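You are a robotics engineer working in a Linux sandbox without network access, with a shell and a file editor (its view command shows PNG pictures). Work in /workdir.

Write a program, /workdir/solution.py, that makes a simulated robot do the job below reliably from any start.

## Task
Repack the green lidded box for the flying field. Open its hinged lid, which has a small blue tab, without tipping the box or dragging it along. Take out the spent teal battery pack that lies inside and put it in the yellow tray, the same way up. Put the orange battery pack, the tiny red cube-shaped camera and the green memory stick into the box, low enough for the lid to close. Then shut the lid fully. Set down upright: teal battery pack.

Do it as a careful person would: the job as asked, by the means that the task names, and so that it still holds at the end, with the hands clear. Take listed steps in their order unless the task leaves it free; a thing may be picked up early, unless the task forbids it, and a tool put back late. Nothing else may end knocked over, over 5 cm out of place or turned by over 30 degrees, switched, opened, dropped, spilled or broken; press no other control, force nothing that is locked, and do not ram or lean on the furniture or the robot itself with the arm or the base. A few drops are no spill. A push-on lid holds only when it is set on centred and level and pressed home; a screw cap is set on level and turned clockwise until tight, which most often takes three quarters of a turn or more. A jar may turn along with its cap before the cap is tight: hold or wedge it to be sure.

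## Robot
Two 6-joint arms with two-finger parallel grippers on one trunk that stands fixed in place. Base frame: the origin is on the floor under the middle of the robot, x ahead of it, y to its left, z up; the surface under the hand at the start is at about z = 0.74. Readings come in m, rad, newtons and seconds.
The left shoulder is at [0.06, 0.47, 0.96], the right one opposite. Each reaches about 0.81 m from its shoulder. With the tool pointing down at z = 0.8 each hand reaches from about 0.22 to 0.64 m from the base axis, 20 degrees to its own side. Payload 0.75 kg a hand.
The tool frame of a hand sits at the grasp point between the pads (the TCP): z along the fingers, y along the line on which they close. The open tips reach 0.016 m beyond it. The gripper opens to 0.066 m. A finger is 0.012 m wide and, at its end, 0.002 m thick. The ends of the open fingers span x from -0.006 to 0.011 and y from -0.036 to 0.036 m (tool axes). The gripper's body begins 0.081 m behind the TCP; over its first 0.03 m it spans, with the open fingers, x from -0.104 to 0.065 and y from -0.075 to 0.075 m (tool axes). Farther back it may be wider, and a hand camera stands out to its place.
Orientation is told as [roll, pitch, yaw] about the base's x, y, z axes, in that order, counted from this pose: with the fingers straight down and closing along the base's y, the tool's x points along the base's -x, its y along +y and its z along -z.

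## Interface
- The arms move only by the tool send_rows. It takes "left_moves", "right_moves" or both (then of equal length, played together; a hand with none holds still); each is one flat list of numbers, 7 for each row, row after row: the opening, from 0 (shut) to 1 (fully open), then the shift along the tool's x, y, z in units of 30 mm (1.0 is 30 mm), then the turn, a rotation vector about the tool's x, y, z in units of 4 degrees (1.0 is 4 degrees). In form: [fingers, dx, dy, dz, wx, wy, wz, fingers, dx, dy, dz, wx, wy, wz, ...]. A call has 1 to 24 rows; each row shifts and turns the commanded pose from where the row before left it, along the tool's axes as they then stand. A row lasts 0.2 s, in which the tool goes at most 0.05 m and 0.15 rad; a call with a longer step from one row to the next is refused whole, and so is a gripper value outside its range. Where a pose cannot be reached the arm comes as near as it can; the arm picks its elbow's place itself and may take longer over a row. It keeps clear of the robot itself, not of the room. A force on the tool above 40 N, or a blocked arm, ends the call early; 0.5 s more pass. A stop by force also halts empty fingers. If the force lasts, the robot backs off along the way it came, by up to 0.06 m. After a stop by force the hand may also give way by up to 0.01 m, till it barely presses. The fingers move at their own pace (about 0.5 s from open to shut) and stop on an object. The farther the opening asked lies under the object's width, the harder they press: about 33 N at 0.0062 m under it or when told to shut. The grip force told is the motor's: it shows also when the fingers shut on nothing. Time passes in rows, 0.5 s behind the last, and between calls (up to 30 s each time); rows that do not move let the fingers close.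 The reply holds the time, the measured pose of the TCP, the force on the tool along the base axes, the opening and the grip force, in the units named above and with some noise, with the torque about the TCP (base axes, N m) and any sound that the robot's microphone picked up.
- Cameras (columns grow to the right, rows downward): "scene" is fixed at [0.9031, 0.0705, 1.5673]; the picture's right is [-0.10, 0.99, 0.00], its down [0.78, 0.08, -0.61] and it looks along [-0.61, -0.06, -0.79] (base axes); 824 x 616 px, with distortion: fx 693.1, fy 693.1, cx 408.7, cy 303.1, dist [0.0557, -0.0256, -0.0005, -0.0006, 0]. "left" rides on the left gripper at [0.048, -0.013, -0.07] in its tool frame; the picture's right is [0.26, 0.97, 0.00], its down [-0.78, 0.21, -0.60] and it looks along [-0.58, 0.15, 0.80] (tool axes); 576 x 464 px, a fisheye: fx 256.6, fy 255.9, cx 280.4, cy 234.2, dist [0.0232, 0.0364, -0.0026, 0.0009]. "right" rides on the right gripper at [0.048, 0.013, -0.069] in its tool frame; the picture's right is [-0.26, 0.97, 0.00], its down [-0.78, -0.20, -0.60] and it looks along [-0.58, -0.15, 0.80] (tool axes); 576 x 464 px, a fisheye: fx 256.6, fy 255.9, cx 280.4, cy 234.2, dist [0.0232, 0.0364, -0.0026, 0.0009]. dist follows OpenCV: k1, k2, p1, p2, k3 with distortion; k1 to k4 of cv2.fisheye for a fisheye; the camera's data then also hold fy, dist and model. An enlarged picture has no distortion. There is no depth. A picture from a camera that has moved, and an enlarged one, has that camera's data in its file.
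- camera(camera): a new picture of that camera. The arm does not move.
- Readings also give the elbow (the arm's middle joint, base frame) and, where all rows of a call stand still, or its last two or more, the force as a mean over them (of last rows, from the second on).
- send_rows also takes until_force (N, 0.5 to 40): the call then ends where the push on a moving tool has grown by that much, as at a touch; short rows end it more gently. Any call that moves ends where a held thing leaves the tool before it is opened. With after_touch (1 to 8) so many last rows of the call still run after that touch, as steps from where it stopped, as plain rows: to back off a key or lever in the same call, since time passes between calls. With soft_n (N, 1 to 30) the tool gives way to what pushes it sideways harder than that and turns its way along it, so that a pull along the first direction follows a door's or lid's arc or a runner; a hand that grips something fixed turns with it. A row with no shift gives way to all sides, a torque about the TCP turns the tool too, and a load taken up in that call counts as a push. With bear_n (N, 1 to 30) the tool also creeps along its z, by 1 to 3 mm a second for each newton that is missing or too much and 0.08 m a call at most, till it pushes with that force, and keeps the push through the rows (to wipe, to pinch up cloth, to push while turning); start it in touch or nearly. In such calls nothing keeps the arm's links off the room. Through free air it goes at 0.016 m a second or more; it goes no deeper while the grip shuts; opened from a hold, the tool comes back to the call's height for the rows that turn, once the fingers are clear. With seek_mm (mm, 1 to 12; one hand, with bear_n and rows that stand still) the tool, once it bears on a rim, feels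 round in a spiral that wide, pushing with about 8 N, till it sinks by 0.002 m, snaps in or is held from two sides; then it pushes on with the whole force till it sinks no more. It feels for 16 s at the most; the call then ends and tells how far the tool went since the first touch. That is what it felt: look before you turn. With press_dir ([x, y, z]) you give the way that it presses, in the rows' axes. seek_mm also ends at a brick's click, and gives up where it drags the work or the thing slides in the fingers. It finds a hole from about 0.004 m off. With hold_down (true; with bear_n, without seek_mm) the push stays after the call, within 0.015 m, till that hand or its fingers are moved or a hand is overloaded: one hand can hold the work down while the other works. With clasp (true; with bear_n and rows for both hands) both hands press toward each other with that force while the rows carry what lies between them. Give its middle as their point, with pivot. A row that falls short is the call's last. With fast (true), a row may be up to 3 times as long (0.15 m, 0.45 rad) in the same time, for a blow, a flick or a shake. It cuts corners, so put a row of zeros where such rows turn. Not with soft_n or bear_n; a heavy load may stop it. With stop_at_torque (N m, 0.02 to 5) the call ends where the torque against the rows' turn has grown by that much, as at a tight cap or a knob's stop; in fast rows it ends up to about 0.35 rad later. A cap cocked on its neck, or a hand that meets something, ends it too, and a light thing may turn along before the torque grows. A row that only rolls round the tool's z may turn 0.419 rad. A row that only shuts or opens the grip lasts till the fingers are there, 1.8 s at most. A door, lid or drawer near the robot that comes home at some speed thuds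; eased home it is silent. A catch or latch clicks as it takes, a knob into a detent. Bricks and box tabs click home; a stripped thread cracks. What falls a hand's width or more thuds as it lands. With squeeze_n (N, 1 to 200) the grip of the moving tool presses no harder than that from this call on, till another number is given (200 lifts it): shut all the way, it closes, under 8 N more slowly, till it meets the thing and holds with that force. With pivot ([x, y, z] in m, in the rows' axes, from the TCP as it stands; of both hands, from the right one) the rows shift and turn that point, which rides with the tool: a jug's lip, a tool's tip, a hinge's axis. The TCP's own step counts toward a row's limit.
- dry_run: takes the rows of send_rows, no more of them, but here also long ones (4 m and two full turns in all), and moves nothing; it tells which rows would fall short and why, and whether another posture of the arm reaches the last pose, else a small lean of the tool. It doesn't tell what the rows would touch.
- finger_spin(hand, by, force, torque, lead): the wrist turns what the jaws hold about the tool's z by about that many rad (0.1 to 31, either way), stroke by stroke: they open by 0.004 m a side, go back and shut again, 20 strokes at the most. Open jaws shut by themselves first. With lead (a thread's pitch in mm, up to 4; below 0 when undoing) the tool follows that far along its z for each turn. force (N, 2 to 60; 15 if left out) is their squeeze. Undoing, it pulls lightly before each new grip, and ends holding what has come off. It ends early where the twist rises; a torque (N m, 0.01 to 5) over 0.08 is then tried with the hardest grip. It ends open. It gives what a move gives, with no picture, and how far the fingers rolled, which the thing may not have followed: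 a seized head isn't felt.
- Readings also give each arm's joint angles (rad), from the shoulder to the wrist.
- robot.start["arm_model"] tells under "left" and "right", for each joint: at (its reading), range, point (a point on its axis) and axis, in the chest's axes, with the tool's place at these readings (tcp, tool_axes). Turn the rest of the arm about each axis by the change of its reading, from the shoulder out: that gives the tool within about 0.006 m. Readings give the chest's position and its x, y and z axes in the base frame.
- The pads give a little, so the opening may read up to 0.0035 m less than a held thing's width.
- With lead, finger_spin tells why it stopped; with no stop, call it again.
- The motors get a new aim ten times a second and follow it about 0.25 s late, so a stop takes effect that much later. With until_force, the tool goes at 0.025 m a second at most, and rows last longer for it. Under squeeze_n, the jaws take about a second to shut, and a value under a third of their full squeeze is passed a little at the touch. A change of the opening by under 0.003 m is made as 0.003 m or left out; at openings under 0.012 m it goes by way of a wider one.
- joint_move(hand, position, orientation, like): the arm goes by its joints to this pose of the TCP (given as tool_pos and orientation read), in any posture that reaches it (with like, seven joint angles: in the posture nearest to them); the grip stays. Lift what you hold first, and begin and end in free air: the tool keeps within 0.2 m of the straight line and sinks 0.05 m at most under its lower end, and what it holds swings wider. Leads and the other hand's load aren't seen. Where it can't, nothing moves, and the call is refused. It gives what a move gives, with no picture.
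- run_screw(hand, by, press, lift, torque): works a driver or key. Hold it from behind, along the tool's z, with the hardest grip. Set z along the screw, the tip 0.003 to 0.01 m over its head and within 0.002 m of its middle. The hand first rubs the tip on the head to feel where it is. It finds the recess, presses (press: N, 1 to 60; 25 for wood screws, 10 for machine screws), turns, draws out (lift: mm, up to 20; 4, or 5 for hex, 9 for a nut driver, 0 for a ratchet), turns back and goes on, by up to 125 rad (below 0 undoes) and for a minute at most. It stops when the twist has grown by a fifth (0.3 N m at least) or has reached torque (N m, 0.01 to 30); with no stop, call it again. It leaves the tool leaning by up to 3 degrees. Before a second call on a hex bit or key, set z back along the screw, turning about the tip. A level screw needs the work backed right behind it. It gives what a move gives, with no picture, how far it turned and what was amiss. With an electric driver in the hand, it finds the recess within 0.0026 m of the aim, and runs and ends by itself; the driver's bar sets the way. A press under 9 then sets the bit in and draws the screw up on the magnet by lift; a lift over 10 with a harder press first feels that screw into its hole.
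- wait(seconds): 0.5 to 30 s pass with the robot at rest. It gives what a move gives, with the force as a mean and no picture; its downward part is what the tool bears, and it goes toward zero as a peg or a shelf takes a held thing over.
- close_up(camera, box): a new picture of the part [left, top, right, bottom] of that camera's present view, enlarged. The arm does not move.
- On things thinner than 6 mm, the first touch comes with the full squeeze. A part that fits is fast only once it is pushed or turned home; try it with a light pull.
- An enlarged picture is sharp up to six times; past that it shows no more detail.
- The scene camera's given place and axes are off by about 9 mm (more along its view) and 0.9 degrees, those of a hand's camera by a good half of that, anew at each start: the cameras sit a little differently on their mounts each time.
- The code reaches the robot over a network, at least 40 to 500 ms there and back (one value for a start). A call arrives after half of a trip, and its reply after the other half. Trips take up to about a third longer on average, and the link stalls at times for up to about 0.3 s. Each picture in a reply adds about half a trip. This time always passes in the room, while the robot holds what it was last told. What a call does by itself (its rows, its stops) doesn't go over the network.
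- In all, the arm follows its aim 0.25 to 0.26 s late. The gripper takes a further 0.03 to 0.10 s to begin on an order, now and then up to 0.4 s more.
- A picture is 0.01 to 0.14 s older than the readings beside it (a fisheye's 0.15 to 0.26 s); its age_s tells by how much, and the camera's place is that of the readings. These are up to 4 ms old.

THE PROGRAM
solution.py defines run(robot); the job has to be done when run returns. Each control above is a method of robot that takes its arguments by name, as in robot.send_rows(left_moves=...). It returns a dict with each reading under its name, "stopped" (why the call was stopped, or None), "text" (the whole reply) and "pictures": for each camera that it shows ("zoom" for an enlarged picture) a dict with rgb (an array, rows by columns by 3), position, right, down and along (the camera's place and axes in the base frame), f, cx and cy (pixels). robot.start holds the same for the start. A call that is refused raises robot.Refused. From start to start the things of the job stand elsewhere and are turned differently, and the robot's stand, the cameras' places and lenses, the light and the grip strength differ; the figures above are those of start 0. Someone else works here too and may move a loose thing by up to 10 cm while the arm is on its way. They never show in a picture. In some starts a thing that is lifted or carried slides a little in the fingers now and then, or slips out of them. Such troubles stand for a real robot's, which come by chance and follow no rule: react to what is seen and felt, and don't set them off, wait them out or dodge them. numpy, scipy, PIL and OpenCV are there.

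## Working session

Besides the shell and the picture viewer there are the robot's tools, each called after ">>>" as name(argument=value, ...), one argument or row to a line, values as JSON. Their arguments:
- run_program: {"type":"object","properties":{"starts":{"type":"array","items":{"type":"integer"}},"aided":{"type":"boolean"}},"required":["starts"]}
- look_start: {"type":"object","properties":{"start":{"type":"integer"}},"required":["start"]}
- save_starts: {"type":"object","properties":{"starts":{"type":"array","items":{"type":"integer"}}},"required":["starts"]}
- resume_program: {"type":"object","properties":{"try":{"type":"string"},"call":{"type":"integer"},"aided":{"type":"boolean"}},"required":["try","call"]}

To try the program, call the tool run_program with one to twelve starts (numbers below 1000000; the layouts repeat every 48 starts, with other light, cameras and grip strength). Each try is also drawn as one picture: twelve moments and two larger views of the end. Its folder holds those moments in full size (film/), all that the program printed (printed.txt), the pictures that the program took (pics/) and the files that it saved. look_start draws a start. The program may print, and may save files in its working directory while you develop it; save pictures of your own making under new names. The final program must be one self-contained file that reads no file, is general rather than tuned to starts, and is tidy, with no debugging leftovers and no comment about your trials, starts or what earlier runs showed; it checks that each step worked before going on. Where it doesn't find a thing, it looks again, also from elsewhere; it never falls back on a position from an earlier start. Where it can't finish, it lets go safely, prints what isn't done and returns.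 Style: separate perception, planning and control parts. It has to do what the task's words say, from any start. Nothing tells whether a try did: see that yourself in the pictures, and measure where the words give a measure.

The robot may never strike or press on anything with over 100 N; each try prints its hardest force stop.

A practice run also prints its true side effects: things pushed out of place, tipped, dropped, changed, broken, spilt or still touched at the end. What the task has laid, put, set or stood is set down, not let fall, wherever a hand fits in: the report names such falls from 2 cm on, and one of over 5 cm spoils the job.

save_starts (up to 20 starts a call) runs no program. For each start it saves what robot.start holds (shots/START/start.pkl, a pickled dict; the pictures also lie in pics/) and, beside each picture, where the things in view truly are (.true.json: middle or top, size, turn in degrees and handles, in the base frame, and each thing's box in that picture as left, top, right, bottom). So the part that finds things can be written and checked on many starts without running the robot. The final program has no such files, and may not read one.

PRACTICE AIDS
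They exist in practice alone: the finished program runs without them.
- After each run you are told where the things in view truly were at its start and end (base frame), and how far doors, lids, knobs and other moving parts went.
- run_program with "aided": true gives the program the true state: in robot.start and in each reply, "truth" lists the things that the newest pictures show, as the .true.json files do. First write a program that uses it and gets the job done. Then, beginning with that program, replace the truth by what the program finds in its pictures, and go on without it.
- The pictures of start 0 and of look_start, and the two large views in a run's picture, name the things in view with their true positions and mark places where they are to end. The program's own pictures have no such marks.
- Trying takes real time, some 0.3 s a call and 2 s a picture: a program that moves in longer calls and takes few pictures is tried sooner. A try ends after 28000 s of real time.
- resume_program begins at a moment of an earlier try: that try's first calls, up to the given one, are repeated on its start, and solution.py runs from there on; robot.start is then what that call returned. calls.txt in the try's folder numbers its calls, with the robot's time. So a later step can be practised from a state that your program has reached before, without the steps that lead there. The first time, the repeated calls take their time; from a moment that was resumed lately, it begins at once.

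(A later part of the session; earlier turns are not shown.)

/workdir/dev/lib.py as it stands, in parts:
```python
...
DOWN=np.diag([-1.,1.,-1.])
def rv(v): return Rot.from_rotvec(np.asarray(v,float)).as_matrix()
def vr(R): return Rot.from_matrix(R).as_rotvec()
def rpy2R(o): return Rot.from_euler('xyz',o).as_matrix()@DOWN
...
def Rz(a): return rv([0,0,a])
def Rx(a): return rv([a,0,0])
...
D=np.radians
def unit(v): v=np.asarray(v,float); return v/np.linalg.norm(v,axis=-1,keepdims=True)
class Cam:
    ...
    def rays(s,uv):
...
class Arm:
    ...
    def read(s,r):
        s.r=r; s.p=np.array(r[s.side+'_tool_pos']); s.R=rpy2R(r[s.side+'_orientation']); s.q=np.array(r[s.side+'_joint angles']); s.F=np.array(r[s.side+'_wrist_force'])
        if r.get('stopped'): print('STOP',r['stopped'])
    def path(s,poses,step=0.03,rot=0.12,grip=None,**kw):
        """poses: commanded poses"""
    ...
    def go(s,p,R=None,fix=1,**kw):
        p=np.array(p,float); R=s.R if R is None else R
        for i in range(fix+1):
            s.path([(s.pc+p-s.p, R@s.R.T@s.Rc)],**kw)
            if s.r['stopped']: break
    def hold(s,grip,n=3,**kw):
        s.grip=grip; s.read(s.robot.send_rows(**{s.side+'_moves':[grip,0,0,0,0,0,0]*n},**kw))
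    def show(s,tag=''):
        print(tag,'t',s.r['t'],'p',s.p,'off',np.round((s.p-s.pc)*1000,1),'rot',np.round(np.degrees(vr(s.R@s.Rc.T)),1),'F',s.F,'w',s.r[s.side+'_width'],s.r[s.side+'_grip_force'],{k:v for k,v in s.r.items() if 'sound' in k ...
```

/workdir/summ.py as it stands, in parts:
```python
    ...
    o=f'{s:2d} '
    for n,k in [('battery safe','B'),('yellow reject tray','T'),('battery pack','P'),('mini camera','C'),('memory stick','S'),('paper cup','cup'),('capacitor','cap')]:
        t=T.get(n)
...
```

View /workdir/v/a.png

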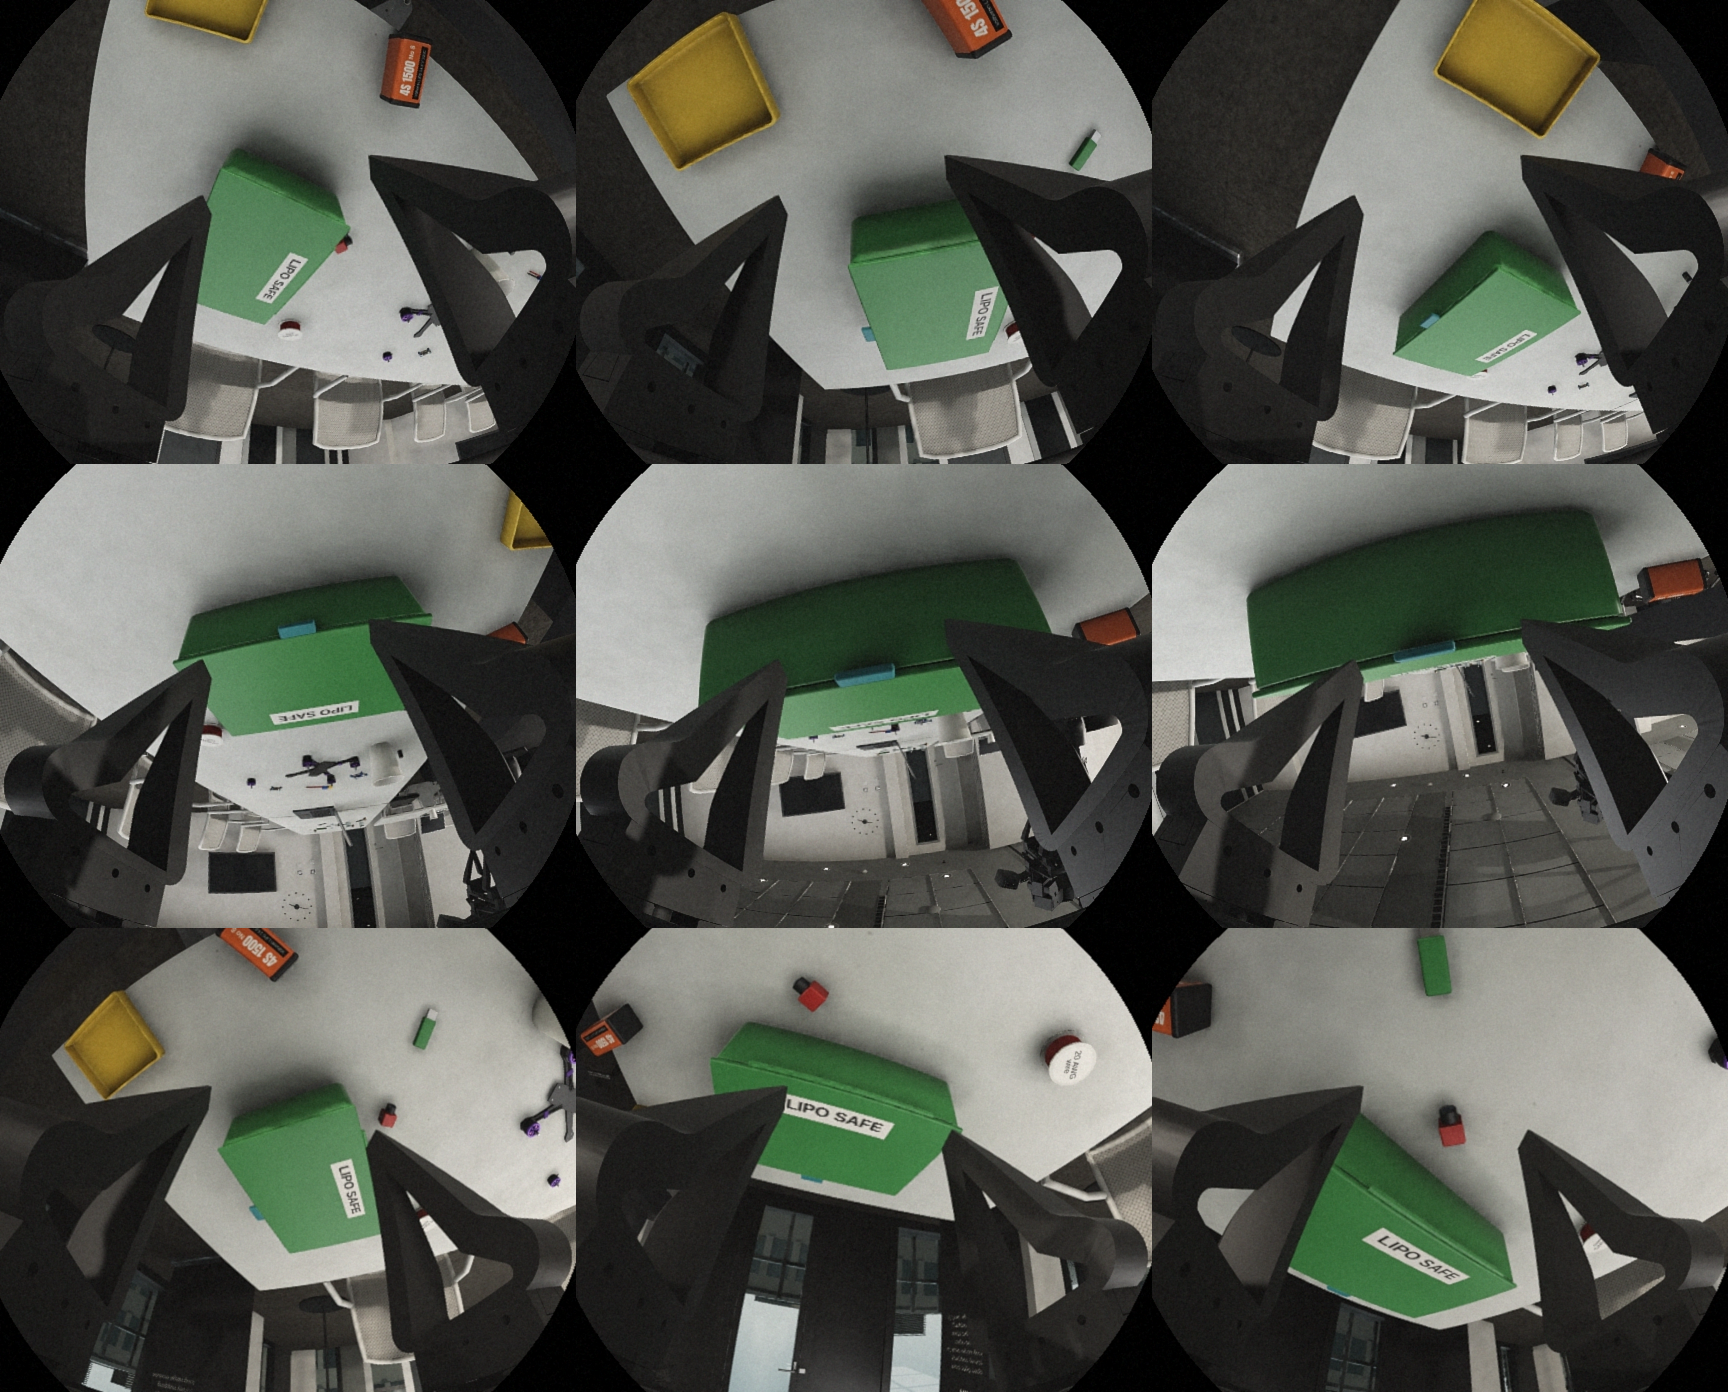

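```bash
cd /workdir/dev; cat > fitlib.py <<'E'
from lib import *
from scipy.spatial import ConvexHull
from scipy.optimize import least_squares
from scipy import ndimage as ndi
class Convex:
    def __init__(s,V):
        s.V=np.asarray(V,float); h=ConvexHull(s.V); s.eq=h.equations; s.c=s.V.mean(0)
        E=[]
        for f,(tri,nb) in enumerate(zip(h.simplices,h.neighbors)):
            for k in range(3):
                g=nb[k]
                if g>f and s.eq[f,:3]@s.eq[g,:3]<1-1e-9: E.append((tri[(k+1)%3],tri[(k+2)%3],f,g))
        s.E=np.array(E)
    def sil(s,o):
        fr=s.eq[:,:3]@o+s.eq[:,3]>0; e=s.E[fr[s.E[:,2]]!=fr[s.E[:,3]]]
        return s.V[e[:,0]],s.V[e[:,1]]
    def dist(s,o,rays):
        a,b=s.sil(o); n=unit(np.cross(a-o,b-o)); n*=-np.sign(n@(s.c-o))[:,None]
        return (rays@n.T).max(1)
def block(lo,hi): return np.array([[x,y,z] for x in(lo[0],hi[0]) for y in(lo[1],hi[1]) for z in(lo[2],hi[2])])
def rrect(a,b,r,z,n=4):
    t=np.linspace(0,np.pi/2,n)
    return np.array([[sx*(a-r+r*np.cos(u)),sy*(b-r+r*np.sin(u)),z] for sx in(-1,1) for sy in(-1,1) for u in t])
def balance(rgb):
    im=cv2.GaussianBlur(rgb.astype(np.float32),(0,0),0.8)
    mx=im.max(2); mn=im.min(2); grey=(mx-mn)<0.3*mx
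    sel=grey&(mx>np.percentile(mx[grey],70))
    w=np.median(im[sel],0); return im/w
def hsv(im):
    h=cv2.cvtColor(im.astype(np.float32),cv2.COLOR_RGB2HSV); return h[...,0],h[...,1],h[...,2]
def green(im):
    H,S,V=hsv(im); return (H>95)&(H<160)&(S>0.2)&(S*V>0.04)
def edge_points(im,mask,step=2):
    cs,_=cv2.findContours(mask.astype(np.uint8),cv2.RETR_EXTERNAL,cv2.CHAIN_APPROX_NONE)
    P=np.vstack([c[::step,0] for c in cs]).astype(float)
    sm=cv2.GaussianBlur(mask.astype(np.float32),(0,0),2.0)
    gy,gx=np.gradient(sm); i=P.astype(int); N=-np.c_[gx[i[:,1],i[:,0]],gy[i[:,1],i[:,0]]]; N/=np.linalg.norm(N,axis=1,keepdims=True)+1e-9
    ts=np.arange(-3,4.01,0.5); X=P[:,None]+N[:,None]*ts[None,:,None]
    prof=cv2.remap(im.astype(np.float32),X[...,0].astype(np.float32),X[...,1].astype(np.float32),cv2.INTER_LINEAR)
    cin=prof[:,:2].mean(1); cout=prof[:,-2:].mean(1); d=cout-cin
    u=np.clip(((prof-cin[:,None])*d[:,None]).sum(2)/((d*d).sum(1)[:,None]+1e-9),0,1)
    t=ts[0]-0.25+0.5*(1-u).sum(1)
    return P+N*t[:,None],cout
E
cat > geo.py <<'E'
from fitlib import *
import sys
def model(g):
    a,b,r,ta,la,lf,lb,z0,z1=g
    return [Convex(np.vstack([rrect(a-ta,b-ta,r,0),rrect(a,b,r,0.07)])),Convex(block([-la,-lf,z0],[la,lb,z1]))]
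g0=np.array([.12,.08,.008,0.0001,.121,.082,.081,.071,.075])
data=[]
for s in [0,6,13]:
    L=pickle.load(open(f'../runs/005_start{s}/log.pkl','rb')); T={t['name']:t for t in L['start']['truth']}; b=np.array(T['battery safe']['centre']); b[2]=0.74
    for k,e in enumerate(L['log']):
        c=Cam(e['pic']); im=balance(c.rgb); m=green(im); lab,n=ndi.label(m); m=lab==1+np.argmax(np.bincount(lab.ravel())[1:])
        P,co=edge_points(im,m); ok=(co.min(1)>0.3)&(co.max(1)-co.min(1)<0.1); P=P[ok]
        data.append(dict(s=s,k=k,c=c,b=b,rays=c.rays(P)@c.R.T,P=P,e=e,tcp=np.array(e['r'][e['side']+'_tool_pos'])))
def res(x,d,M):
    R=rv(x[3:]); o=d['tcp']+x[:3]+R@(d['c'].p-d['tcp'])-d['b']; r=d['rays']@R.T
    return np.min([m.dist(o,r) for m in M],0)*256
def fit(d,M,x0):
    x=x0
    for sc in ([8,3,1,.5] if not x0.any() else [.5]):
        x=least_squares(lambda x:np.r_[res(x,d,M)/2,x[:3]/0.03,x[3:]/0.2],x,loss='cauchy',f_scale=sc/2,x_scale=[.01]*3+[.05]*3).x
    return x
M=model(g0)
for d in data: d['x']=fit(d,M,np.zeros(6))
g=g0.copy()
for it in range(6):
    A=np.zeros((9,9));B=np.zeros(9); M=model(g); Ms=[model(g+np.eye(9)[i]*1e-4) for i in range(9)]
    for d in data:
        d['x']=fit(d,M,d['x']); r=res(d['x'],d,M); w=1/(1+(r/.5)**2)
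        Jg=np.array([(res(d['x'],d,m)-r)/1e-4 for m in Ms]).T; Jx=np.array([(res(d['x']+np.eye(6)[i]*1e-5,d,M)-r)/1e-5 for i in range(6)]).T
        H=Jx.T@(w[:,None]*Jx)+np.diag([1/.03**2]*3+[25]*3); C=Jg.T@(w[:,None]*Jx)
        A+=Jg.T@(w[:,None]*Jg)-C@np.linalg.solve(H,C.T); B+=Jg.T@(w*r)-C@np.linalg.solve(H,Jx.T@(w*r))
    P=np.diag([1e10,1e10,1e4,1e4,1e4,1e4,1e4,1e4,1e4]); g-=np.linalg.solve(A+P,B+P@(g-g0)); print(np.round(g*1000,1))
for d in data:
    r=res(d['x'],d,M); R=rpy2R(d['e']['r'][d['e']['side']+'_orientation'])
    print(d['s'],d['k'],d['e']['side'][0],'dp',np.round(d['x'][:3]*1000,1),'rot',np.round(np.degrees(d['x'][3:]),1),'tool',np.round(R.T@d['x'][:3]*1000,1),np.round(np.degrees(R.T@d['x'][3:]),1),len(r),np.round(np.median(abs(r)),2))
pickle.dump([(d['s'],d['k'],d['x']) for d in data],open('x005.pkl','wb'))
E
time python3 geo.py
```

```text
[120.   80.    8.4   0.9 120.4  81.   81.   70.8  74.4]
[120.   80.    9.    1.2 120.1  80.5  81.   70.7  74. ]
[120.   80.    9.5   1.3 119.9  80.3  81.   70.8  73.6]
[120.   80.    9.8   1.4 119.9  80.1  81.1  71.   73.4]
[120.   80.   10.2   1.4 119.8  80.   81.1  70.9  73. ]
[120.   80.   10.4   1.4 119.8  80.   81.1  70.9  72.8]
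0 0 r dp [ 4.  -2.   0.5] rot [-0.6 -2.3  1.7] tool [-4.  -2.  -0.5] [ 0.6 -2.3 -1.7] 183 0.37
0 1 r dp [ 3.8  3.6 -0.3] rot [-0.8 -2.8  1.4] tool [-5.2  0.3  0.3] [ 2.4 -1.6 -1.4] 128 0.15
0 2 r dp [ 4.1 -0.2 -1.4] rot [-0.5 -2.8  2.2] tool [-4.1 -0.2  1.4] [ 0.5 -2.7 -2.2] 145 0.1
0 3 r dp [6.5 0.  1. ] rot [-0.6 -1.9  2.5] tool [-4.6 -4.5 -1. ] [ 1.8 -0.9 -2.5] 194 0.11
0 4 r dp [6.6 4.8 7. ] rot [-2.  -1.6  2. ] tool [-4.8 -6.6 -7. ] [ 1.6  2.  -2. ] 163 0.11
0 5 r dp [ 3.1  1.6 -1.2] rot [-1.3 -1.9  1.5] tool [-1.1 -3.1  1.7] [ 1.2  1.3 -2.1] 228 0.12
0 6 r dp [-0.7  1.9 -3.1] rot [-1.8 -1.9  1.6] tool [0.5 0.7 3.6] [ 0.4  1.8 -2.4] 323 0.3
0 7 r dp [-1.5 -0.7 -7.9] rot [ 1.7 -1.9  1.6] tool [5.6 1.5 5.6] [ 0.5 -1.7 -2.4] 229 0.44
0 8 r dp [ 0.8  1.5 -7.2] rot [-1.  -1.2  3.4] tool [ 5.5 -0.8  4.9] [-2.3  1.  -2.7] 249 0.35
0 9 r dp [ 2.2  1.3 -1.5] rot [-1.3 -2.2  2.1] tool [-1.8 -1.6  1.8] [ 1.8  0.5 -2.7] 280 0.23
0 10 r dp [ 6.2 -0.6 -0.5] rot [-1.1 -1.8  1.5] tool [-2.4 -5.8  0.3] [ 1.5  0.4 -2. ] 221 0.15
0 11 r dp [4.2 2.2 6. ] rot [-1.2 -2.4  1.7] tool [-6.3 -1.4 -4.1] [ 1.8 -0.8 -2.4] 145 0.16
0 12 l dp [ -1.3 -13.9  -1.1] rot [-1.6 -2.6  3.6] tool [  1.4 -13.9   1. ] [ 1.6 -2.6 -3.7] 167 0.16
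0 13 l dp [ -3.3 -10.1   2.2] rot [-2.7 -1.2  3.5] tool [-4.  -9.8 -2.2] [ 1.3 -2.6 -3.5] 146 0.09
0 14 l dp [ -0.2  -7.  -11.8] rot [-2.8 -3.7  2.9] tool [ 0.2 -7.1 11.7] [ 2.9 -3.7 -2.9] 127 0.08
0 15 l dp [-2.7 -8.7  0.1] rot [-2.4 -1.7  3.4] tool [-4.3 -8.  -0.1] [ 0.5 -2.9 -3.4] 147 0.07
0 16 l dp [-4.  -7.1  1.3] rot [-1.5 -1.3  3.4] tool [-7.1 -4.  -1.3] [-1.3 -1.5 -3.4] 179 0.07
0 17 l dp [-5.3 -4.   2. ] rot [-1.1 -0.3  3.9] tool [-4.4 -5.3 -0.5] [-1.6 -1.1 -3.6] 358 0.21
0 18 l dp [-5.  -8.8  0.3] rot [-2.2 -1.8  3.5] tool [-5.1 -8.8 -0.4] [-0.5 -2.8 -3.5] 200 0.09
6 0 r dp [-10.7  -6.9  -1.8] rot [-0.3  0.6 -1.7] tool [10.7 -6.9  1.7] [0.3 0.5 1.7] 218 0.38
6 1 r dp [ -5.7 -13.6   0.5] rot [-1.   1.  -2.3] tool [13.2 -6.7 -0.5] [0.1 1.4 2.3] 187 0.2
6 2 r dp [-7.3 -3.4  1.1] rot [-1.   0.7 -2.3] tool [ 7.3 -3.4 -1.1] [1.  0.7 2.3] 159 0.1
6 3 r dp [  0.2 -29.5  14. ] rot [ 0.8  4.6 -0.6] tool [ 20.8 -20.9 -14.1] [-3.9  2.7  0.6] 134 0.42
6 4 r dp [  0.5 -18.7  -2.4] rot [ 1.6  1.9 -1.8] tool [18.7 -0.5  2.3] [-1.9 -1.6  1.8] 168 0.09
6 5 r dp [ -2.1 -16.2  -3.4] rot [ 0.3  2.9 -1.2] tool [16.3  2.1 -2.4] [-2.3 -0.3  2.1] 254 0.1
6 6 r dp [  0.1 -11.6  -4. ] rot [ 1.3  2.7 -0.9] tool [11.5 -0.1 -4.5] [-1.5 -1.3  2.4] 303 0.28
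6 7 r dp [  1.  -13.9  -9.3] rot [ 3.8  3.  -0.9] tool [16.7 -1.  -1.8] [-1.7 -3.8  2.6] 227 0.24
6 8 r dp [-2.3 -6.8 -3.4] rot [ 1.8  1.7 -2.1] tool [ 6.3  2.3 -4.2] [ 1.  -1.8  2.5] 213 0.43
6 9 r dp [ -3.8 -20.2 -17. ] rot [ 5.8  4.2 -0.7] tool [23.4 -9.   9.2] [-6.1 -3.2  2. ] 202 0.17
6 10 r dp [ -2.1 -14.1  -1. ] rot [ 0.4  2.7 -1.3] tool [12.8 -5.  -3.9] [-2.   0.8  2.2] 219 0.14
6 11 r dp [ -4.6 -10.1   2.6] rot [-1.   1.9 -2.3] tool [ 8.8 -4.  -6. ] [0.2 2.1 2.4] 181 0.2
6 12 l dp [-1.   4.9 -4.3] rot [-0.9 -1.2 -1.7] tool [1.  4.9 4.3] [ 0.9 -1.2  1.7] 171 0.33
6 13 l dp [-3.   2.5  2.4] rot [ 0.9 -0.4 -0.8] tool [ 3.9  0.  -2.4] [-1.   0.3  0.8] 138 0.1
6 14 l dp [-1.6  0.5 -9.5] rot [ 0.4 -2.2 -1.7] tool [1.6 0.5 9.5] [-0.4 -2.2  1.7] 143 0.13
6 15 l dp [-2.4  1.9 -1.8] rot [ 0.7 -0.4 -1.1] tool [ 3.  -0.4  1.8] [-0.8  0.2  1.1] 151 0.07
6 16 l dp [  1.6 -27.2  47.6] rot [10.2 -0.4 -1.1] tool [-27.4   1.3 -47.5] [-0.3 10.2  1.1] 235 0.28
6 17 l dp [-3.1  3.9 -1.6] rot [ 0.8 -0.8 -0.9] tool [ 4.2 -3.1  0.2] [-0.5  0.8  1.1] 232 0.09
6 18 l dp [-5.7 -0.4 -5.5] rot [ 1.  -1.5 -0.5] tool [ 2.5 -5.1  5.5] [-1.7  0.1  0.5] 211 0.13
13 0 r dp [-2.1  2.9 -3.8] rot [-3.2 -3.6  1.7] tool [2.1 2.9 3.8] [ 3.2 -3.6 -1.7] 249 0.29
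13 1 r dp [-1.8  2.1 -3.6] rot [-2.9 -3.9  1.3] tool [0.  2.7 3.6] [ 4.7 -1.1 -1.3] 177 0.13
13 2 r dp [ 25.9  69.4 133.2] rot [-6.9 17.6 -4.8] tool [ -25.3   69.5 -133.3] [ 7.  17.5  4.8] 187 0.3
13 3 r dp [-0.2 -2.9 -0.6] rot [-3.1 -2.7  2.8] tool [ 2.2 -1.9  0.6] [ 4.1  0.2 -2.8] 171 0.11
13 4 r dp [  4.3 -11.7 -14.8] rot [-0.6 -2.1  2.2] tool [11.7 -4.3 14.7] [ 2.1  0.6 -2.2] 169 0.09
13 5 r dp [-2.2 -5.4 -6.1] rot [-3.7 -1.8  1.9] tool [7.2 2.2 3.8] [ 1.   3.6 -2.4] 241 0.08
13 6 r dp [ -3.8  -4.6 -12.2] rot [-3.  -0.4  3.6] tool [11.4  3.8  6.3] [-2.   3.  -3.1] 370 0.27
13 7 r dp [ -8.3  -4.7 -15.8] rot [-0.7 -1.4  2.8] tool [13.8  8.2  9.1] [-0.7  0.7 -3. ] 300 0.21
13 8 r dp [-17.5   0.8 -17.8] rot [-1.3 -1.6  1.9] tool [15.  17.6  9.5] [-0.8  1.3 -2.3] 283 0.17
13 9 r dp [-2.7 -5.8 -3.6] rot [-3.  -0.9  3.9] tool [ 7.1 -1.1  1.4] [ 1.1  2.9 -4. ] 296 0.22
13 10 r dp [-0.4 -5.3 -5.2] rot [-3.4 -1.5  1.9] tool [ 6.1 -3.   3.1] [ 2.3  2.6 -2.3] 286 0.25
13 11 r dp [-1.9  2.8  1.5] rot [-3.4 -3.2  1.5] tool [-1.1  3.3 -1.2] [ 3.8  0.2 -3. ] 177 0.19
13 12 l dp [-2.3 14.6 -0.8] rot [-1.6  6.1  0.7] tool [ 2.2 14.6  0.9] [ 1.6  6.1 -0.7] 196 0.16
13 13 l dp [ 0.9 14.4  0.1] rot [-0.6  6.   1. ] tool [ 8.6 11.5 -0.1] [ 4.3  4.2 -1. ] 148 0.09
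13 14 l dp [  1.5  16.1 -19.3] rot [-0.6  3.2  1.7] tool [-1.6 15.9 19.4] [ 0.6  3.2 -1.7] 171 0.11
13 15 l dp [-1.1 11.2 -2.7] rot [-1.8  5.8  3.1] tool [8.7 7.1 2.7] [ 5.3  2.8 -3.1] 157 0.09
13 16 l dp [3.  8.4 1.4] rot [-2.2  5.9  1.4] tool [ 8.4  3.  -1.4] [ 5.9 -2.3 -1.4] 202 0.26
13 17 l dp [4.  7.9 1. ] rot [-3.9  5.   0.8] tool [ 7.   4.1 -3.6] [ 4.4 -3.9 -2.5] 240 0.13
13 18 l dp [-0.  10.3 -3.1] rot [-2.3  5.4  3.2] tool [8.9 5.1 3.1] [ 5.9  0.7 -3.2] 208 0.1
real	0m10.651s
user	0m10.183s
sys	0m0.382s
```

```bash
cd /workdir/dev; cat > kin.py <<'E'
from lib import *
J=[0,1,3,4,5,6]
class Chain:
    def __init__(s,start,side):
        m=start['arm_model'][side]; s.c=np.array(start['chest position'])
        s.q0=np.array(m['at'])[J]; s.pt=np.array(m['point'])[J]+s.c; s.ax=unit(np.array(m['axis'])[J]); s.tcp=np.array(m['tcp'])+s.c
        u,_,vt=np.linalg.svd(np.array(m['tool_axes']).T); s.R0=u@vt
    def fk(s,q,full=False):
        R=np.eye(3); t=np.zeros(3); P=[];A=[]
        for i in range(6):
            P.append(R@s.pt[i]+t); A.append(R@s.ax[i])
            Ri=rv(s.ax[i]*(q[i]-s.q0[i])); t=t+R@(s.pt[i]-Ri@s.pt[i]); R=R@Ri
        if full: return R@s.tcp+t,R@s.R0,np.array(P),np.array(A)
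        return R@s.tcp+t,R@s.R0
    def jac(s,q):
        p,R,P,A=s.fk(q,True); return np.vstack([np.cross(A,p-P).T,A.T])
    def ik(s,p,R,q):
        q=q.copy()
        for i in range(20):
            a,b=s.fk(q); q+=np.linalg.lstsq(s.jac(q),np.r_[p-a,vr(R@b.T)],rcond=None)[0]
        return q
E
cat > chk.py <<'E'
from kin import *
np.set_printoptions(suppress=True,linewidth=200)
for s in [0,13]:
    L=pickle.load(open(f'../runs/005_start{s}/log.pkl','rb'))
    for e in L['log']:
        sd=e['side']; ch=Chain(L['start'],sd); q=np.array(e['r'][sd+'_joint angles'])[J]; p,R=ch.fk(q)
        pr=np.array(e['r'][sd+'_tool_pos']); Rr=rpy2R(e['r'][sd+'_orientation']); c=Cam(e['pic'])
        qc=ch.ik(e['pc'],e['Rc'],q)
        print(s,sd[0],np.round((pr-p)*1000,1),np.round(np.degrees(vr(Rr@R.T)),2),'cam',np.round(Rr.T@(c.p-pr)*1000,1),'q',np.round(q,2),'q-qc',np.round((q-qc)*1000))
E
python3 chk.py
```

```text
0 r [-0.2  0.2 -0.3] [-0.01  0.03 -0.06] cam [ 47.6  12.7 -69.6] q [0.84 0.51 1.05 0.   1.57 0.83] q-qc [ 3. -7.  1.  4. 10.  1.]
0 r [ 0.1  0.3 -0.1] [-0.04  0.01  0.05] cam [ 48.1  12.7 -69.5] q [ 0.98  0.55  1.06 -0.    1.53  0.27] q-qc [-1. -8. -4. -0. -2.  2.]
0 r [0.3 0.1 0.1] [ 0.07 -0.04 -0.02] cam [ 48.6  12.9 -69.7] q [1.01 0.56 1.32 0.01 1.26 1.01] q-qc [-5. -7. -4.  6. -1. -7.]
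0 r [ 0.4 -0.3 -0. ] [-0.02 -0.06 -0.02] cam [ 48.2  12.4 -70.1] q [ 0.76  0.2   1.79  0.    1.16 -0.03] q-qc [ 1. 23.  6.  8. -8. -2.]
0 r [ 0.4  0.2 -0. ] [ 0.09  0.07 -0.1 ] cam [ 47.7  12.8 -68.7] q [ 0.61  0.4   1.29  0.    1.45 -0.97] q-qc [ -6. -10.   8.  15.   1.  -8.]
0 r [ 0.3 -0.6  0.1] [-0.01  0.03 -0.01] cam [ 47.6  12.9 -69.8] q [ 0.46  0.73  0.95  0.33  1.31 -1.17] q-qc [ 4.  3. -4.  8. 10.  1.]
0 r [ 0.3  0.  -0.1] [ 0.02 -0.04  0.06] cam [ 47.7  13.1 -69.8] q [ 0.36  0.73  1.27  0.78  1.03 -1.59] q-qc [  3.  32. -10.   9.   9.  -4.]
0 r [0.4 0.3 0.3] [ 0.03 -0.05  0.01] cam [ 47.7  12.7 -69.2] q [ 0.41  0.82  1.22  0.81  0.96 -1.59] q-qc [-3. -7. 12.  8.  8. -2.]
0 r [0.3 0.3 0.4] [ 0.02 -0.01 -0.09] cam [ 47.8  13.1 -69.6] q [ 0.33  0.87  1.32  1.29  1.03 -2.02] q-qc [  7.  -1. -14.   2.   2.   3.]
0 r [ 0.5 -0.2  0.3] [-0.05  0.06 -0.04] cam [ 48.   12.9 -69.9] q [ 0.54  0.7   1.33  0.36  0.97 -0.69] q-qc [-3. 37.  4. 11.  5. -4.]
0 r [ 0.2  0.  -0.1] [ 0.   -0.06  0.04] cam [ 48.3  12.8 -69.4] q [ 0.54  0.55  1.07  0.3   1.33 -0.55] q-qc [-3. 33. -7.  6.  1. -4.]
0 r [-0.   0.3 -0.4] [-0.01 -0.04  0.1 ] cam [ 48.   12.8 -69.8] q [ 0.94  0.14  1.55 -0.06  1.11  0.17] q-qc [-2. 21. -8.  7.  6. -7.]
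0 l [ 0.1 -0.2  0.3] [-0.03 -0.09 -0.04] cam [ 46.2 -12.6 -69.3] q [0.84 0.52 1.04 0.   1.58 0.84] q-qc [ -4. -12.  13.   6.   1.  -3.]
0 l [-0.1 -0.   0.1] [-0.04 -0.   -0.03] cam [ 47.1 -11.8 -68.9] q [ 0.98  0.55  1.04 -0.    1.54  0.27] q-qc [ -0.  -2. -12.  -6.  11.   5.]
0 l [-0.6  0.3 -0.1] [ 0.02  0.   -0.12] cam [ 46.5 -12.6 -69.3] q [ 1.01  0.56  1.32 -0.    1.27  1.02] q-qc [ -1. -11.   6.  -3.  -2.  -1.]
0 l [-0.  -0.   0.1] [-0.05 -0.   -0.09] cam [ 47.3 -11.8 -69.5] q [ 0.76  0.2   1.78 -0.    1.17 -0.03] q-qc [  3.  23. -11.  -2.   3.   6.]
0 l [ 0.5  0.3 -0.4] [ 0.07 -0.05 -0.03] cam [ 48.3 -11.3 -69.2] q [ 0.61  0.4   1.29  0.01  1.45 -0.97] q-qc [ -5. -12.   8.  10.   0.  -6.]
0 l [ 0.3 -0.1 -0.3] [-0.01  0.1   0.06] cam [ 48.2 -11.4 -69.8] q [ 0.46  0.73  0.95  0.32  1.32 -1.17] q-qc [ 2. -3. -2.  2. 11.  4.]
0 l [0.3 0.1 0.2] [ 0.07 -0.02  0.01] cam [ 47.6 -11.5 -69.4] q [ 0.68  0.6   1.38 -0.    1.16 -0.36] q-qc [-4. 30. -6.  6. -1. -6.]
13 r [-0.2 -0.1  0.2] [0.01 0.02 0.01] cam [ 48.   12.6 -69.5] q [0.82 0.3  1.39 0.   1.45 0.82] q-qc [ -3. -13.  12.   5.   3.  -4.]
13 r [-0.  -0.1  0.4] [ 0.08 -0.04  0.05] cam [ 48.5  13.  -69.4] q [0.98 0.33 1.41 0.   1.4  0.28] q-qc [ 2. -6. -2. -1. -1.  8.]
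13 r [ 0.3 -0.  -0.1] [ 0.06 -0.    0.04] cam [ 48.7  13.  -69.5] q [1.02 0.37 1.63 0.   1.15 1.02] q-qc [  1. -14.   2.  -3.   1.   2.]
13 r [0.1 0.2 0. ] [-0.03  0.02 -0.01] cam [ 48.7  12.8 -70. ] q [ 0.72  0.02  2.02  0.    1.11 -0.07] q-qc [ 8. 27.  2.  3. -9.  1.]
13 r [ 0.  -0.3 -0.2] [-0.02  0.05 -0.12] cam [ 47.9  12.8 -69.3] q [ 0.56  0.22  1.57  0.    1.35 -1.01] q-qc [ -7. -15.  14.  12.  -6.  -8.]
13 r [ 0.3 -0.6  0.3] [ 0.06 -0.12 -0.05] cam [ 47.8  12.8 -69.4] q [ 0.4   0.53  1.3   0.35  1.18 -1.28] q-qc [ 2. -1. -9.  4.  9.  2.]
13 r [-0.5 -0.1 -0.7] [-0.    0.09  0.05] cam [ 47.8  13.  -69.9] q [ 0.29  0.56  1.54  0.84  0.99 -1.75] q-qc [  2. -12.  -4.   2.   8.  -5.]
13 r [-0.1 -0.6 -0.5] [-0.02  0.05 -0.08] cam [ 47.5  13.1 -69.5] q [ 0.35  0.67  1.5   0.88  0.91 -1.76] q-qc [-4. -6. -2.  6. 16. -2.]
13 r [-0.2  0.4  0.3] [-0.04 -0.07  0.08] cam [ 49.1  13.9 -69.7] q [ 0.26  0.74  1.59  1.34  1.04 -2.2 ] q-qc [  6. -11.  -2.   3.  -4.   2.]
13 r [-0.4 -0.  -0.3] [-0.05  0.    0.02] cam [ 48.   12.6 -70. ] q [ 0.49  0.54  1.62  0.41  0.86 -0.81] q-qc [-4. 35.  2. 14.  4. -9.]
13 r [-0.4 -0.1 -0.1] [ 0.04  0.06 -0.06] cam [ 48.1  12.9 -69.8] q [ 0.49  0.35  1.4   0.32  1.23 -0.64] q-qc [ -2.  34. -11.  -2.   8.   3.]
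13 r [-0.4 -0.4  0.1] [0.06 0.01 0.  ] cam [ 48.   12.8 -69.6] q [ 0.95 -0.05  1.78 -0.08  1.07  0.18] q-qc [ 11.  21.  -4. -11.   2.  10.]
13 l [ 0.1 -0.4  0.4] [-0.01 -0.01 -0.12] cam [ 46.4 -12.1 -69.2] q [ 0.95  0.59  0.92 -0.    1.64  0.95] q-qc [  2.  -1. -15.   1.  15.   5.]
13 l [ 0.   0.1 -0.2] [0.01 0.02 0.01] cam [ 47.  -11.4 -69.3] q [1.08 0.66 0.86 0.   1.62 0.37] q-qc [ -1.  -1. -15.  -0.  15.   2.]
13 l [ 0.2  0.4 -0.1] [0.14 0.04 0.01] cam [ 46.4 -11.8 -69.2] q [1.12 0.67 1.14 0.   1.34 1.12] q-qc [ -1.  27. -14.  -1.   6.   1.]
13 l [-0.2 -0.4  0.1] [-0.11  0.02 -0.11] cam [ 47.6 -11.3 -69. ] q [0.9  0.23 1.73 0.   1.19 0.12] q-qc [ -6.  21. -16.   7.  18.  -6.]
13 l [ 0.5  0.2 -0. ] [-0.05  0.    0.1 ] cam [ 48.5 -11.  -69. ] q [ 0.74  0.42  1.28  0.    1.45 -0.84] q-qc [  1. -12.  12.   8.  -4.   2.]
13 l [ 0.2  0.3 -0.3] [ 0.09 -0.01  0.01] cam [ 48.5 -11.  -69.5] q [ 0.57  0.7   1.    0.31  1.25 -1.07] q-qc [ 0. -7.  8.  5.  0.  1.]
13 l [ 0.2 -0.2  0.2] [-0.06  0.02 -0.01] cam [ 47.8 -11.  -69.2] q [ 0.8   0.63  1.33 -0.    1.19 -0.25] q-qc [-4. 29. -5.  9.  5. -9.]
```

```bash
cd /workdir/dev; cat > cal.py <<'E'
from fitlib import *
from kin import *
np.set_printoptions(suppress=True,linewidth=200)
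g=np.array([120,80,10.4,1.4,119.8,80,81.1,70.9,73])/1000
a,b,r,ta,la,lf,lb,z0,z1=g
M=[Convex(np.vstack([rrect(a-ta,b-ta,r,0),rrect(a,b,r,0.07)])),Convex(block([-la,-lf,z0],[la,lb,z1]))]
X={(s,k):x for s,k,x in pickle.load(open('x005.pkl','rb'))}
for s in [0,6,13]:
  L=pickle.load(open(f'../runs/005_start{s}/log.pkl','rb')); T={t['name']:t for t in L['start']['truth']}; b=np.array(T['battery safe']['centre']); b[2]=0.74
  for sd in ['right','left']:
    ch=Chain(L['start'],sd); data=[]
    for k,e in enumerate(L['log']):
        if e['side']!=sd: continue
        c=Cam(e['pic']); im=balance(c.rgb); m=green(im); lab,n=ndi.label(m); m=lab==1+np.argmax(np.bincount(lab.ravel())[1:])
        P,co=edge_points(im,m); ok=(co.min(1)>0.3)&(co.max(1)-co.min(1)<0.1); P=P[ok]
        q=np.array(e['r'][sd+'_joint angles'])[J]; p,R,PP,A=ch.fk(q,True)
        tau=np.array([sum(m_*np.cross(c_-PP[i],[0,0,-9.8])@A[i] for j,m_,c_ in [(1,.8,(PP[1]+PP[2])/2),(2,.8,(PP[2]+PP[4])/2),(5,.9,PP[4]+.08*R[:,2]-0.01*R[:,0])] if j>=i) for i in range(6)])
        data.append(dict(k=k,c=c,rays=c.rays(P)@c.R.T,p=p,R=R,Jq=ch.jac(q),tau=tau,sg=np.sign(q-ch.ik(e['pc'],e['Rc'],q))))
    def pose(x,d):
        e=d['Jq']@(x[:6]+x[12:18]*d['tau']); e[:3]+=d['R']@x[6:9]; e[3:]+=d['R']@x[9:12]; e[:3]+=x[18:21]; return e
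    def res(e,d):
        R=rv(e[3:]); o=d['p']+e[:3]+R@(d['c'].p-d['p'])-b; r=d['rays']@R.T
        return np.min([m.dist(o,r) for m in M],0)*256
    sg=np.r_[[.04]*6,[.004]*3,[.01]*3,[.01]*6,[.003]*3]
    x=least_squares(lambda x:np.r_[np.concatenate([(pose(x,d)-X[s,d['k']])/np.r_[[.003]*3,[.01]*3] for d in data]),x/sg],np.zeros(21),loss='cauchy',x_scale=sg).x
    for sc in [2,1,.5]:
        x=least_squares(lambda x:np.r_[np.concatenate([res(pose(x,d),d) for d in data])/2,x/sg],x,loss='cauchy',f_scale=sc/2,x_scale=sg).x
    print(s,sd,'dq',np.round(np.degrees(x[:6]),1),'he',np.round(x[6:9]*1000,1),np.round(np.degrees(x[9:12]),1),'k',np.round(x[12:18]*1000,1),'base',np.round(x[18:]*1000,1))
    print('   med',np.round([np.median(abs(res(pose(x,d),d))) for d in data],2))
    print('   dz',np.round([pose(x,d)[2]*1000 for d in data],1))
E
time python3 cal.py
```

```text
0 right dq [ 0.6  0.1  0.7 -2.1 -0.4 -0.9] he [-1.2 -2.2 -2.2] [ 0.2 -0.6 -0. ] k [-0.   0.2 -4.2 13.   6.4  0. ] base [-0.3  2.8 -0.5]
   med [0.51 0.22 0.19 0.2  0.15 0.13 0.37 0.5  0.51 0.23 0.26 0.27]
   dz [ 1.3  1.3  1.   1.3  1.3 -0.9 -3.7 -3.5 -6.2 -1.4 -0.8  3.1]
0 left dq [ 0.5  0.3  0.  -0.2 -2.6  4. ] he [-0.7 -5.6 -4.4] [ 0.4 -0.8 -0. ] k [-0.  -0.3  1.6  2.4  0.6 -0. ] base [-2.9  2.2 -0.5]
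   med [0.42 0.25 0.36 0.1  0.13 0.27 0.11]
   dz [0.5 0.5 0.6 0.8 0.6 1.2 0.8]
6 right dq [-1.6  1.1  2.2  0.6  2.6  0.4] he [15.1  0.6  2.1] [-0.6 -0.5  0. ] k [  0.   -0.5 -15.3 -21.1   1.3   0.2] base [0.3 6.1 6.8]
   med [0.64 0.48 0.59 0.59 5.1  0.81 0.39 0.41 0.45 2.86 0.3  0.83]
   dz [ 3.8  3.8  2.4  3.1  3.8 -1.8 -5.2 -5.9 -6.2 -3.2 -0.4 -1.7]
6 left dq [ 0.6 -0.5  2.2 -0.7  0.  -0.5] he [  5.2  -1.3 -12.3] [ 0.  -0.2  0. ] k [ -0.    0.2  -9.5 -37.6  70.6  -0. ] base [  6.3  -0.2 -16. ]
   med [0.29 0.86 0.63 0.15 0.65 0.18 0.22]
   dz [-1.3 -1.2 -1.9 -2.7 -1.7 -3.9 -2.3]
13 right dq [ 1.3  1.  -0.6 -3.8 -0.1  0.1] he [ 5.8  1.6 -2.5] [ 0.2 -0.3  0. ] k [ 0.  -0.9  0.6  3.8  1.2  0.1] base [ 1.4  0.6 -0.3]
   med [0.62 0.31 0.28 0.23 0.22 0.12 0.41 0.37 0.69 0.39 0.29 0.39]
   dz [ -1.1  -1.1  -1.1  -0.5  -1.   -7.7 -13.  -12.6 -16.2  -6.3  -6.7  -2. ]
13 left dq [-1.8 -1.3  1.   5.4  3.9 -0.5] he [ 3.1  2.7 -3.8] [-0.1 -0.2  0. ] k [ -0.    1.1  -6.9 -13.   -0.7   0. ] base [  7.7  -0.  -15.5]
   med [0.25 0.29 0.42 0.2  0.41 0.16 0.32]
   dz [-1.6 -1.5 -1.8 -2.8 -1.7  1.5 -2.3]
real	0m9.597s
user	0m16.005s
sys	0m0.175s
```

```bash
cd /workdir; cat > solution.py <<'E'
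import sys; sys.path.insert(0,'/workdir/dev')
from lib import *
def run(robot):
    T={t['name']:t for t in robot.start['truth']}
    b=np.array(T['battery safe']['centre']); piv=np.array(T['battery safe lid']['pivot'])
    a=Arm(robot,'right')
    def st(tag,cam=None):
        r=robot.camera(camera=cam) if cam else a.r
        T={t['name']:t for t in r['truth']}; a.show(tag)
        print('     ',[(n,t['centre'],t.get('now',t.get('yaw')),t.get('tilt')) for n,t in T.items() if 'batt' in n],[l for l in a.r['text'].split('\n') if not l.startswith(('left','right','chest','t:'))])
    R=Rx(D(40))@Rz(D(90))@DOWN
    tip=np.array([b[0],b[1]-0.088,0.811]); 
    a.go(tip-R[:,2]*0.016+[0,-0.02,0.1],R,fix=0)
    a.go(tip-R[:,2]*0.016+[0,-0.0,0.02],R,fix=2); st('above','right')
    a.go(tip-R[:,2]*0.016,R,fix=2,step=0.01); st('at','right')
    a.hold(0,3,squeeze_n=12); st('shut','right')
    for al in [4,8,15,25,35,45]:
        p=piv+Rx(-D(al))@(tip-piv)
        a.go(p-R[:,2]*0.016,R,fix=1,step=0.008); st(al)
    st('held','right')
    a.hold(1,3); st('open','scene')
    a.read(robot.wait(seconds=3)); st('later','right')
E
```

```text
(no output)
```

>>> run_program(
  starts=[0],
  aided=true,
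)

```text
start 0: the program ran to its end; ended at 38 s after 28 calls; force stops 0; side effects: battery safe tipped; pack tipped; battery safe was pushed out of place; picture: runs/006_start0/film.png
truly, at the start (base frame, m): battery safe lid middle [0.544, -0.001, 0.813], turned to -0.0 degrees (shut 0.0, open 115.0); yellow reject tray middle [0.263, -0.174, 0.75], turned -85.0 degrees; battery pack middle [0.247, 0.045, 0.759], turned -154.0 degrees; battery safe middle [0.544, 0.0, 0.775], turned 0.0 degrees; mini camera middle [0.489, 0.128, 0.749], turned -119.0 degrees; memory stick middle [0.389, 0.197, 0.744], turned 147.0 degrees; capacitor middle [0.279, 0.332, 0.751], turned 45.0 degrees; paper cup middle [0.401, 0.395, 0.786], turned 133.0 degrees
truly, at the end (base frame, m): battery safe lid middle [0.545, -0.013, 0.821], turned to 0.0 degrees (shut 0.0, open 115.0); yellow reject tray middle [0.263, -0.174, 0.75], turned -85.0 degrees; battery pack middle [0.247, 0.045, 0.759], turned -154.0 degrees; battery safe middle [0.545, -0.051, 0.82], turned 0.0 degrees; mini camera middle [0.489, 0.128, 0.749], turned -119.0 degrees; memory stick middle [0.389, 0.197, 0.744], turned 147.0 degrees; wire reel middle [0.753, 0.179, 0.753], turned -49.0 degrees; capacitor middle [0.279, 0.332, 0.751], turned 45.0 degrees; paper cup middle [0.401, 0.395, 0.786], turned 133.0 degrees
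truly, parts that move: battery safe lid turns from 0 (shut) to 115 (open) degrees: -0 at the start, -0 to 0.1 on the way, 0 at the end
4] w 0.0299 10.2 {}
      [('battery safe lid', [0.54, 0.001, 0.826], 0.1, None), ('battery pack', [0.247, 0.045, 0.759], -154.0, 0), ('battery safe', [0.54, -0.005, 0.788], 0.0, 10)] []
15 t 22.6 p [ 0.5449 -0.093   0.8686] off [ -4.6  -3.1 -32.9] rot [-1.3  3.2  0.1] F [ -2.9  -0.5 -12.3] w 0.0299 9.8 {}
      [('battery safe lid', [0.542, 0.001, 0.834], 0.1, None), ('battery pack', [0.247, 0.045, 0.759], -154.0, 0), ('battery safe', [0.542, -0.009, 0.797], 0.0, 17)] []
25 t 25.1 p [ 0.5451 -0.081   0.8967] off [ -2.6  -0.5 -31.1] rot [-1.4  3.1  0.1] F [ 9.9  6.2 -9.9] w 0.0296 10.1 {}
      [('battery safe lid', [0.543, 0.008, 0.844], 0.0, None), ('battery pack', [0.247, 0.045, 0.759], -154.0, 0), ('battery safe', [0.543, -0.01, 0.809], 0.0, 29)] []
35 t 27.5 p [ 0.544  -0.0672  0.9267] off [ -1.4  -2.  -20.7] rot [-0.9  1.9  0. ] F [-13.3  -7.2 -10. ] w 0.0299 10.5 {}
      [('battery safe lid', [0.544, 0.003, 0.849], 0.0, None), ('battery pack', [0.247, 0.045, 0.759], -154.0, 0), ('battery safe', [0.543, -0.026, 0.823], -2.0, 49)] []
STOP stopped in row 2 (right hand): the held thing left the tool; the commanded pose is now the measured one
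45 t 30.9 p [ 0.5449 -0.0462  0.9576] off [-0.9  1.2  5.6] rot [ 0.4 -0.2  0.3] F [0.5 0.8 0.8] w 0.0 0.2 {}
      [('battery safe lid', [0.545, -0.013, 0.821], 0.0, None), ('battery pack', [0.247, 0.045, 0.759], -154.0, 0), ('battery safe', [0.545, -0.051, 0.82], 0.0, 90)] ['stopped in row 2 (right hand): the held thing left the tool; the commanded pose is now the measured one']
held t 30.9 p [ 0.5449 -0.0462  0.9576] off [-0.9  1.2  5.6] rot [ 0.4 -0.2  0.3] F [0.5 0.8 0.8] w 0.0 0.2 {}
      [('battery safe lid', [0.545, -0.013, 0.821], 0.0, None), ('battery pack', [0.247, 0.045, 0.759], -154.0, 0), ('battery safe', [0.545, -0.051, 0.82], 0.0, 90)] ['stopped in row 2 (right hand): the held thing left the tool; the commanded pose is now the measured one']
open t 32.9 p [ 0.5449 -0.0462  0.9576] off [-0.9  1.2  5.6] rot [ 0.4 -0.2  0.3] F [0.3 0.1 1.1] w 0.0656 0.0 {}
      [('battery safe lid', [0.545, -0.013, 0.821], 0.0, None), ('battery pack', [0.247, 0.045, 0.759], -154.0, 0), ('battery safe', [0.545, -0.051, 0.82], 0.0, 90)] []
later t 37.0 p [ 0.545  -0.0463  0.9575] off [-0.8  1.1  5.5] rot [ 0.4 -0.2  0.3] F [0.7 0.4 0.6] w 0.0656 0.0 {}
      [('battery safe lid', [0.545, -0.013, 0.821], 0.0, None), ('battery pack', [0.247, 0.045, 0.759], -154.0, 0), ('battery safe', [0.545, -0.051, 0.82], 0.0, 90)] []
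```

```bash
cd /workdir; cut -c1-260 runs/006_start0/printed.txt | head -16; cat runs/006_start0/calls.txt | head -20; ls runs/006_start0/pics
```

```text
above t 7.0 p [ 0.5445 -0.0974  0.8402] off [-0.5  1.3 -2.2] rot [0.2 0.4 0.2] F [10.9  4.3  1.5] w 0.066 0.1 {}
      [('battery safe lid', [0.544, -0.001, 0.813], -0.0, None), ('battery pack', [0.247, 0.045, 0.759], -154.0, 0), ('battery safe', [0.544, 0.0, 0.775], 0.0, 0)] []
at t 10.3 p [ 0.5436 -0.0978  0.8219] off [-1.7  3.4  2.3] rot [0.5 0.3 0.1] F [-2.6 -0.2  4. ] w 0.066 0.0 {}
      [('battery safe lid', [0.544, -0.001, 0.813], -0.0, None), ('battery pack', [0.247, 0.045, 0.759], -154.0, 0), ('battery safe', [0.544, 0.0, 0.775], 0.0, 0)] []
shut t 14.6 p [ 0.5437 -0.0987  0.8199] off [-1.6  2.5  0.3] rot [0.4 0.5 0.2] F [-10.8  -4.1   3.5] w 0.0296 10.0 {}
      [('battery safe lid', [0.541, -0.001, 0.813], -0.0, None), ('battery pack', [0.247, 0.045, 0.759], -154.0, 0), ('battery safe', [0.541, 0.0, 0.775], -1.0, 0)] []
4 t 17.8 p [ 0.5407 -0.1008  0.8205] off [ -5.7  -2.  -29.4] rot [-0.9  3.  -0.1] F [ 16.6   8.  -10.2] w 0.0296 9.2 {}
      [('battery safe lid', [0.539, -0.003, 0.814], 0.1, None), ('battery pack', [0.247, 0.045, 0.759], -154.0, 0), ('battery safe', [0.539, -0.003, 0.775], -1.0, 0)] []
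8 t 20.3 p [ 0.5443 -0.0958  0.8486] off [ -6.1  -2.2 -32.5] rot [-1.3  3.3  0.1] F [ 8.6  4.  -9.4] w 0.0299 10.2 {}
      [('battery safe lid', [0.54, 0.001, 0.826], 0.1, None), ('battery pack', [0.247, 0.045, 0.759], -154.0, 0), ('battery safe', [0.54, -0.005, 0.788], 0.0, 10)] []
15 t 22.6 p [ 0.5449 -0.093   0.8686] off [ -4.6  -3.1 -32.9] rot [-1.3  3.2  0.1] F [ -2.9  -0.5 -12.3] w 0.0299 9.8 {}
      [('battery safe lid', [0.542, 0.001, 0.834], 0.1, None), ('battery pack', [0.247, 0.045, 0.759], -154.0, 0), ('battery safe', [0.542, -0.009, 0.797], 0.0, 17)] []
25 t 25.1 p [ 0.5451 -0.081   0.8967] off [ -2.6  -0.5 -31.1] rot [-1.4  3.1  0.1] F [ 9.9  6.2 -9.9] w 0.0296 10.1 {}
      [('battery safe lid', [0.543, 0.008, 0.844], 0.0, None), ('battery pack', [0.247, 0.045, 0.759], -154.0, 0), ('battery safe', [0.543, -0.01, 0.809], 0.0, 29)] []
35 t 27.5 p [ 0.544  -0.0672  0.9267] off [ -1.4  -2.  -20.7] rot [-0.9  1.9  0. ] F [-13.3  -7.2 -10. ] w 0.0299 10.5 {}
      [('battery safe lid', [0.544, 0.003, 0.849], 0.0, None), ('battery pack', [0.247, 0.045, 0.759], -154.0, 0), ('battery safe', [0.543, -0.026, 0.823], -2.0, 49)] []
1 3.7 s send_rows
2 5.0 s send_rows
3 5.9 s send_rows
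4 7.0 s send_rows
5 7.2 s camera
6 8.4 s send_rows
7 9.4 s send_rows
8 10.3 s send_rows
9 10.6 s camera
10 14.6 s send_rows
11 14.8 s camera
12 16.6 s send_rows
13 17.8 s send_rows
14 19.3 s send_rows
15 20.3 s send_rows
16 21.6 s send_rows
17 22.6 s send_rows
18 24.1 s send_rows
19 25.1 s send_rows
20 26.6 s send_rows
000_left.json
000_left.png
000_right.json
000_right.png
000_scene.json
000_scene.png
006_right.json
006_right.png
011_right.json
011_right.png
013_right.json
013_right.png
029_right.json
029_right.png
032_scene.json
032_scene.png
034_right.json
034_right.png
```

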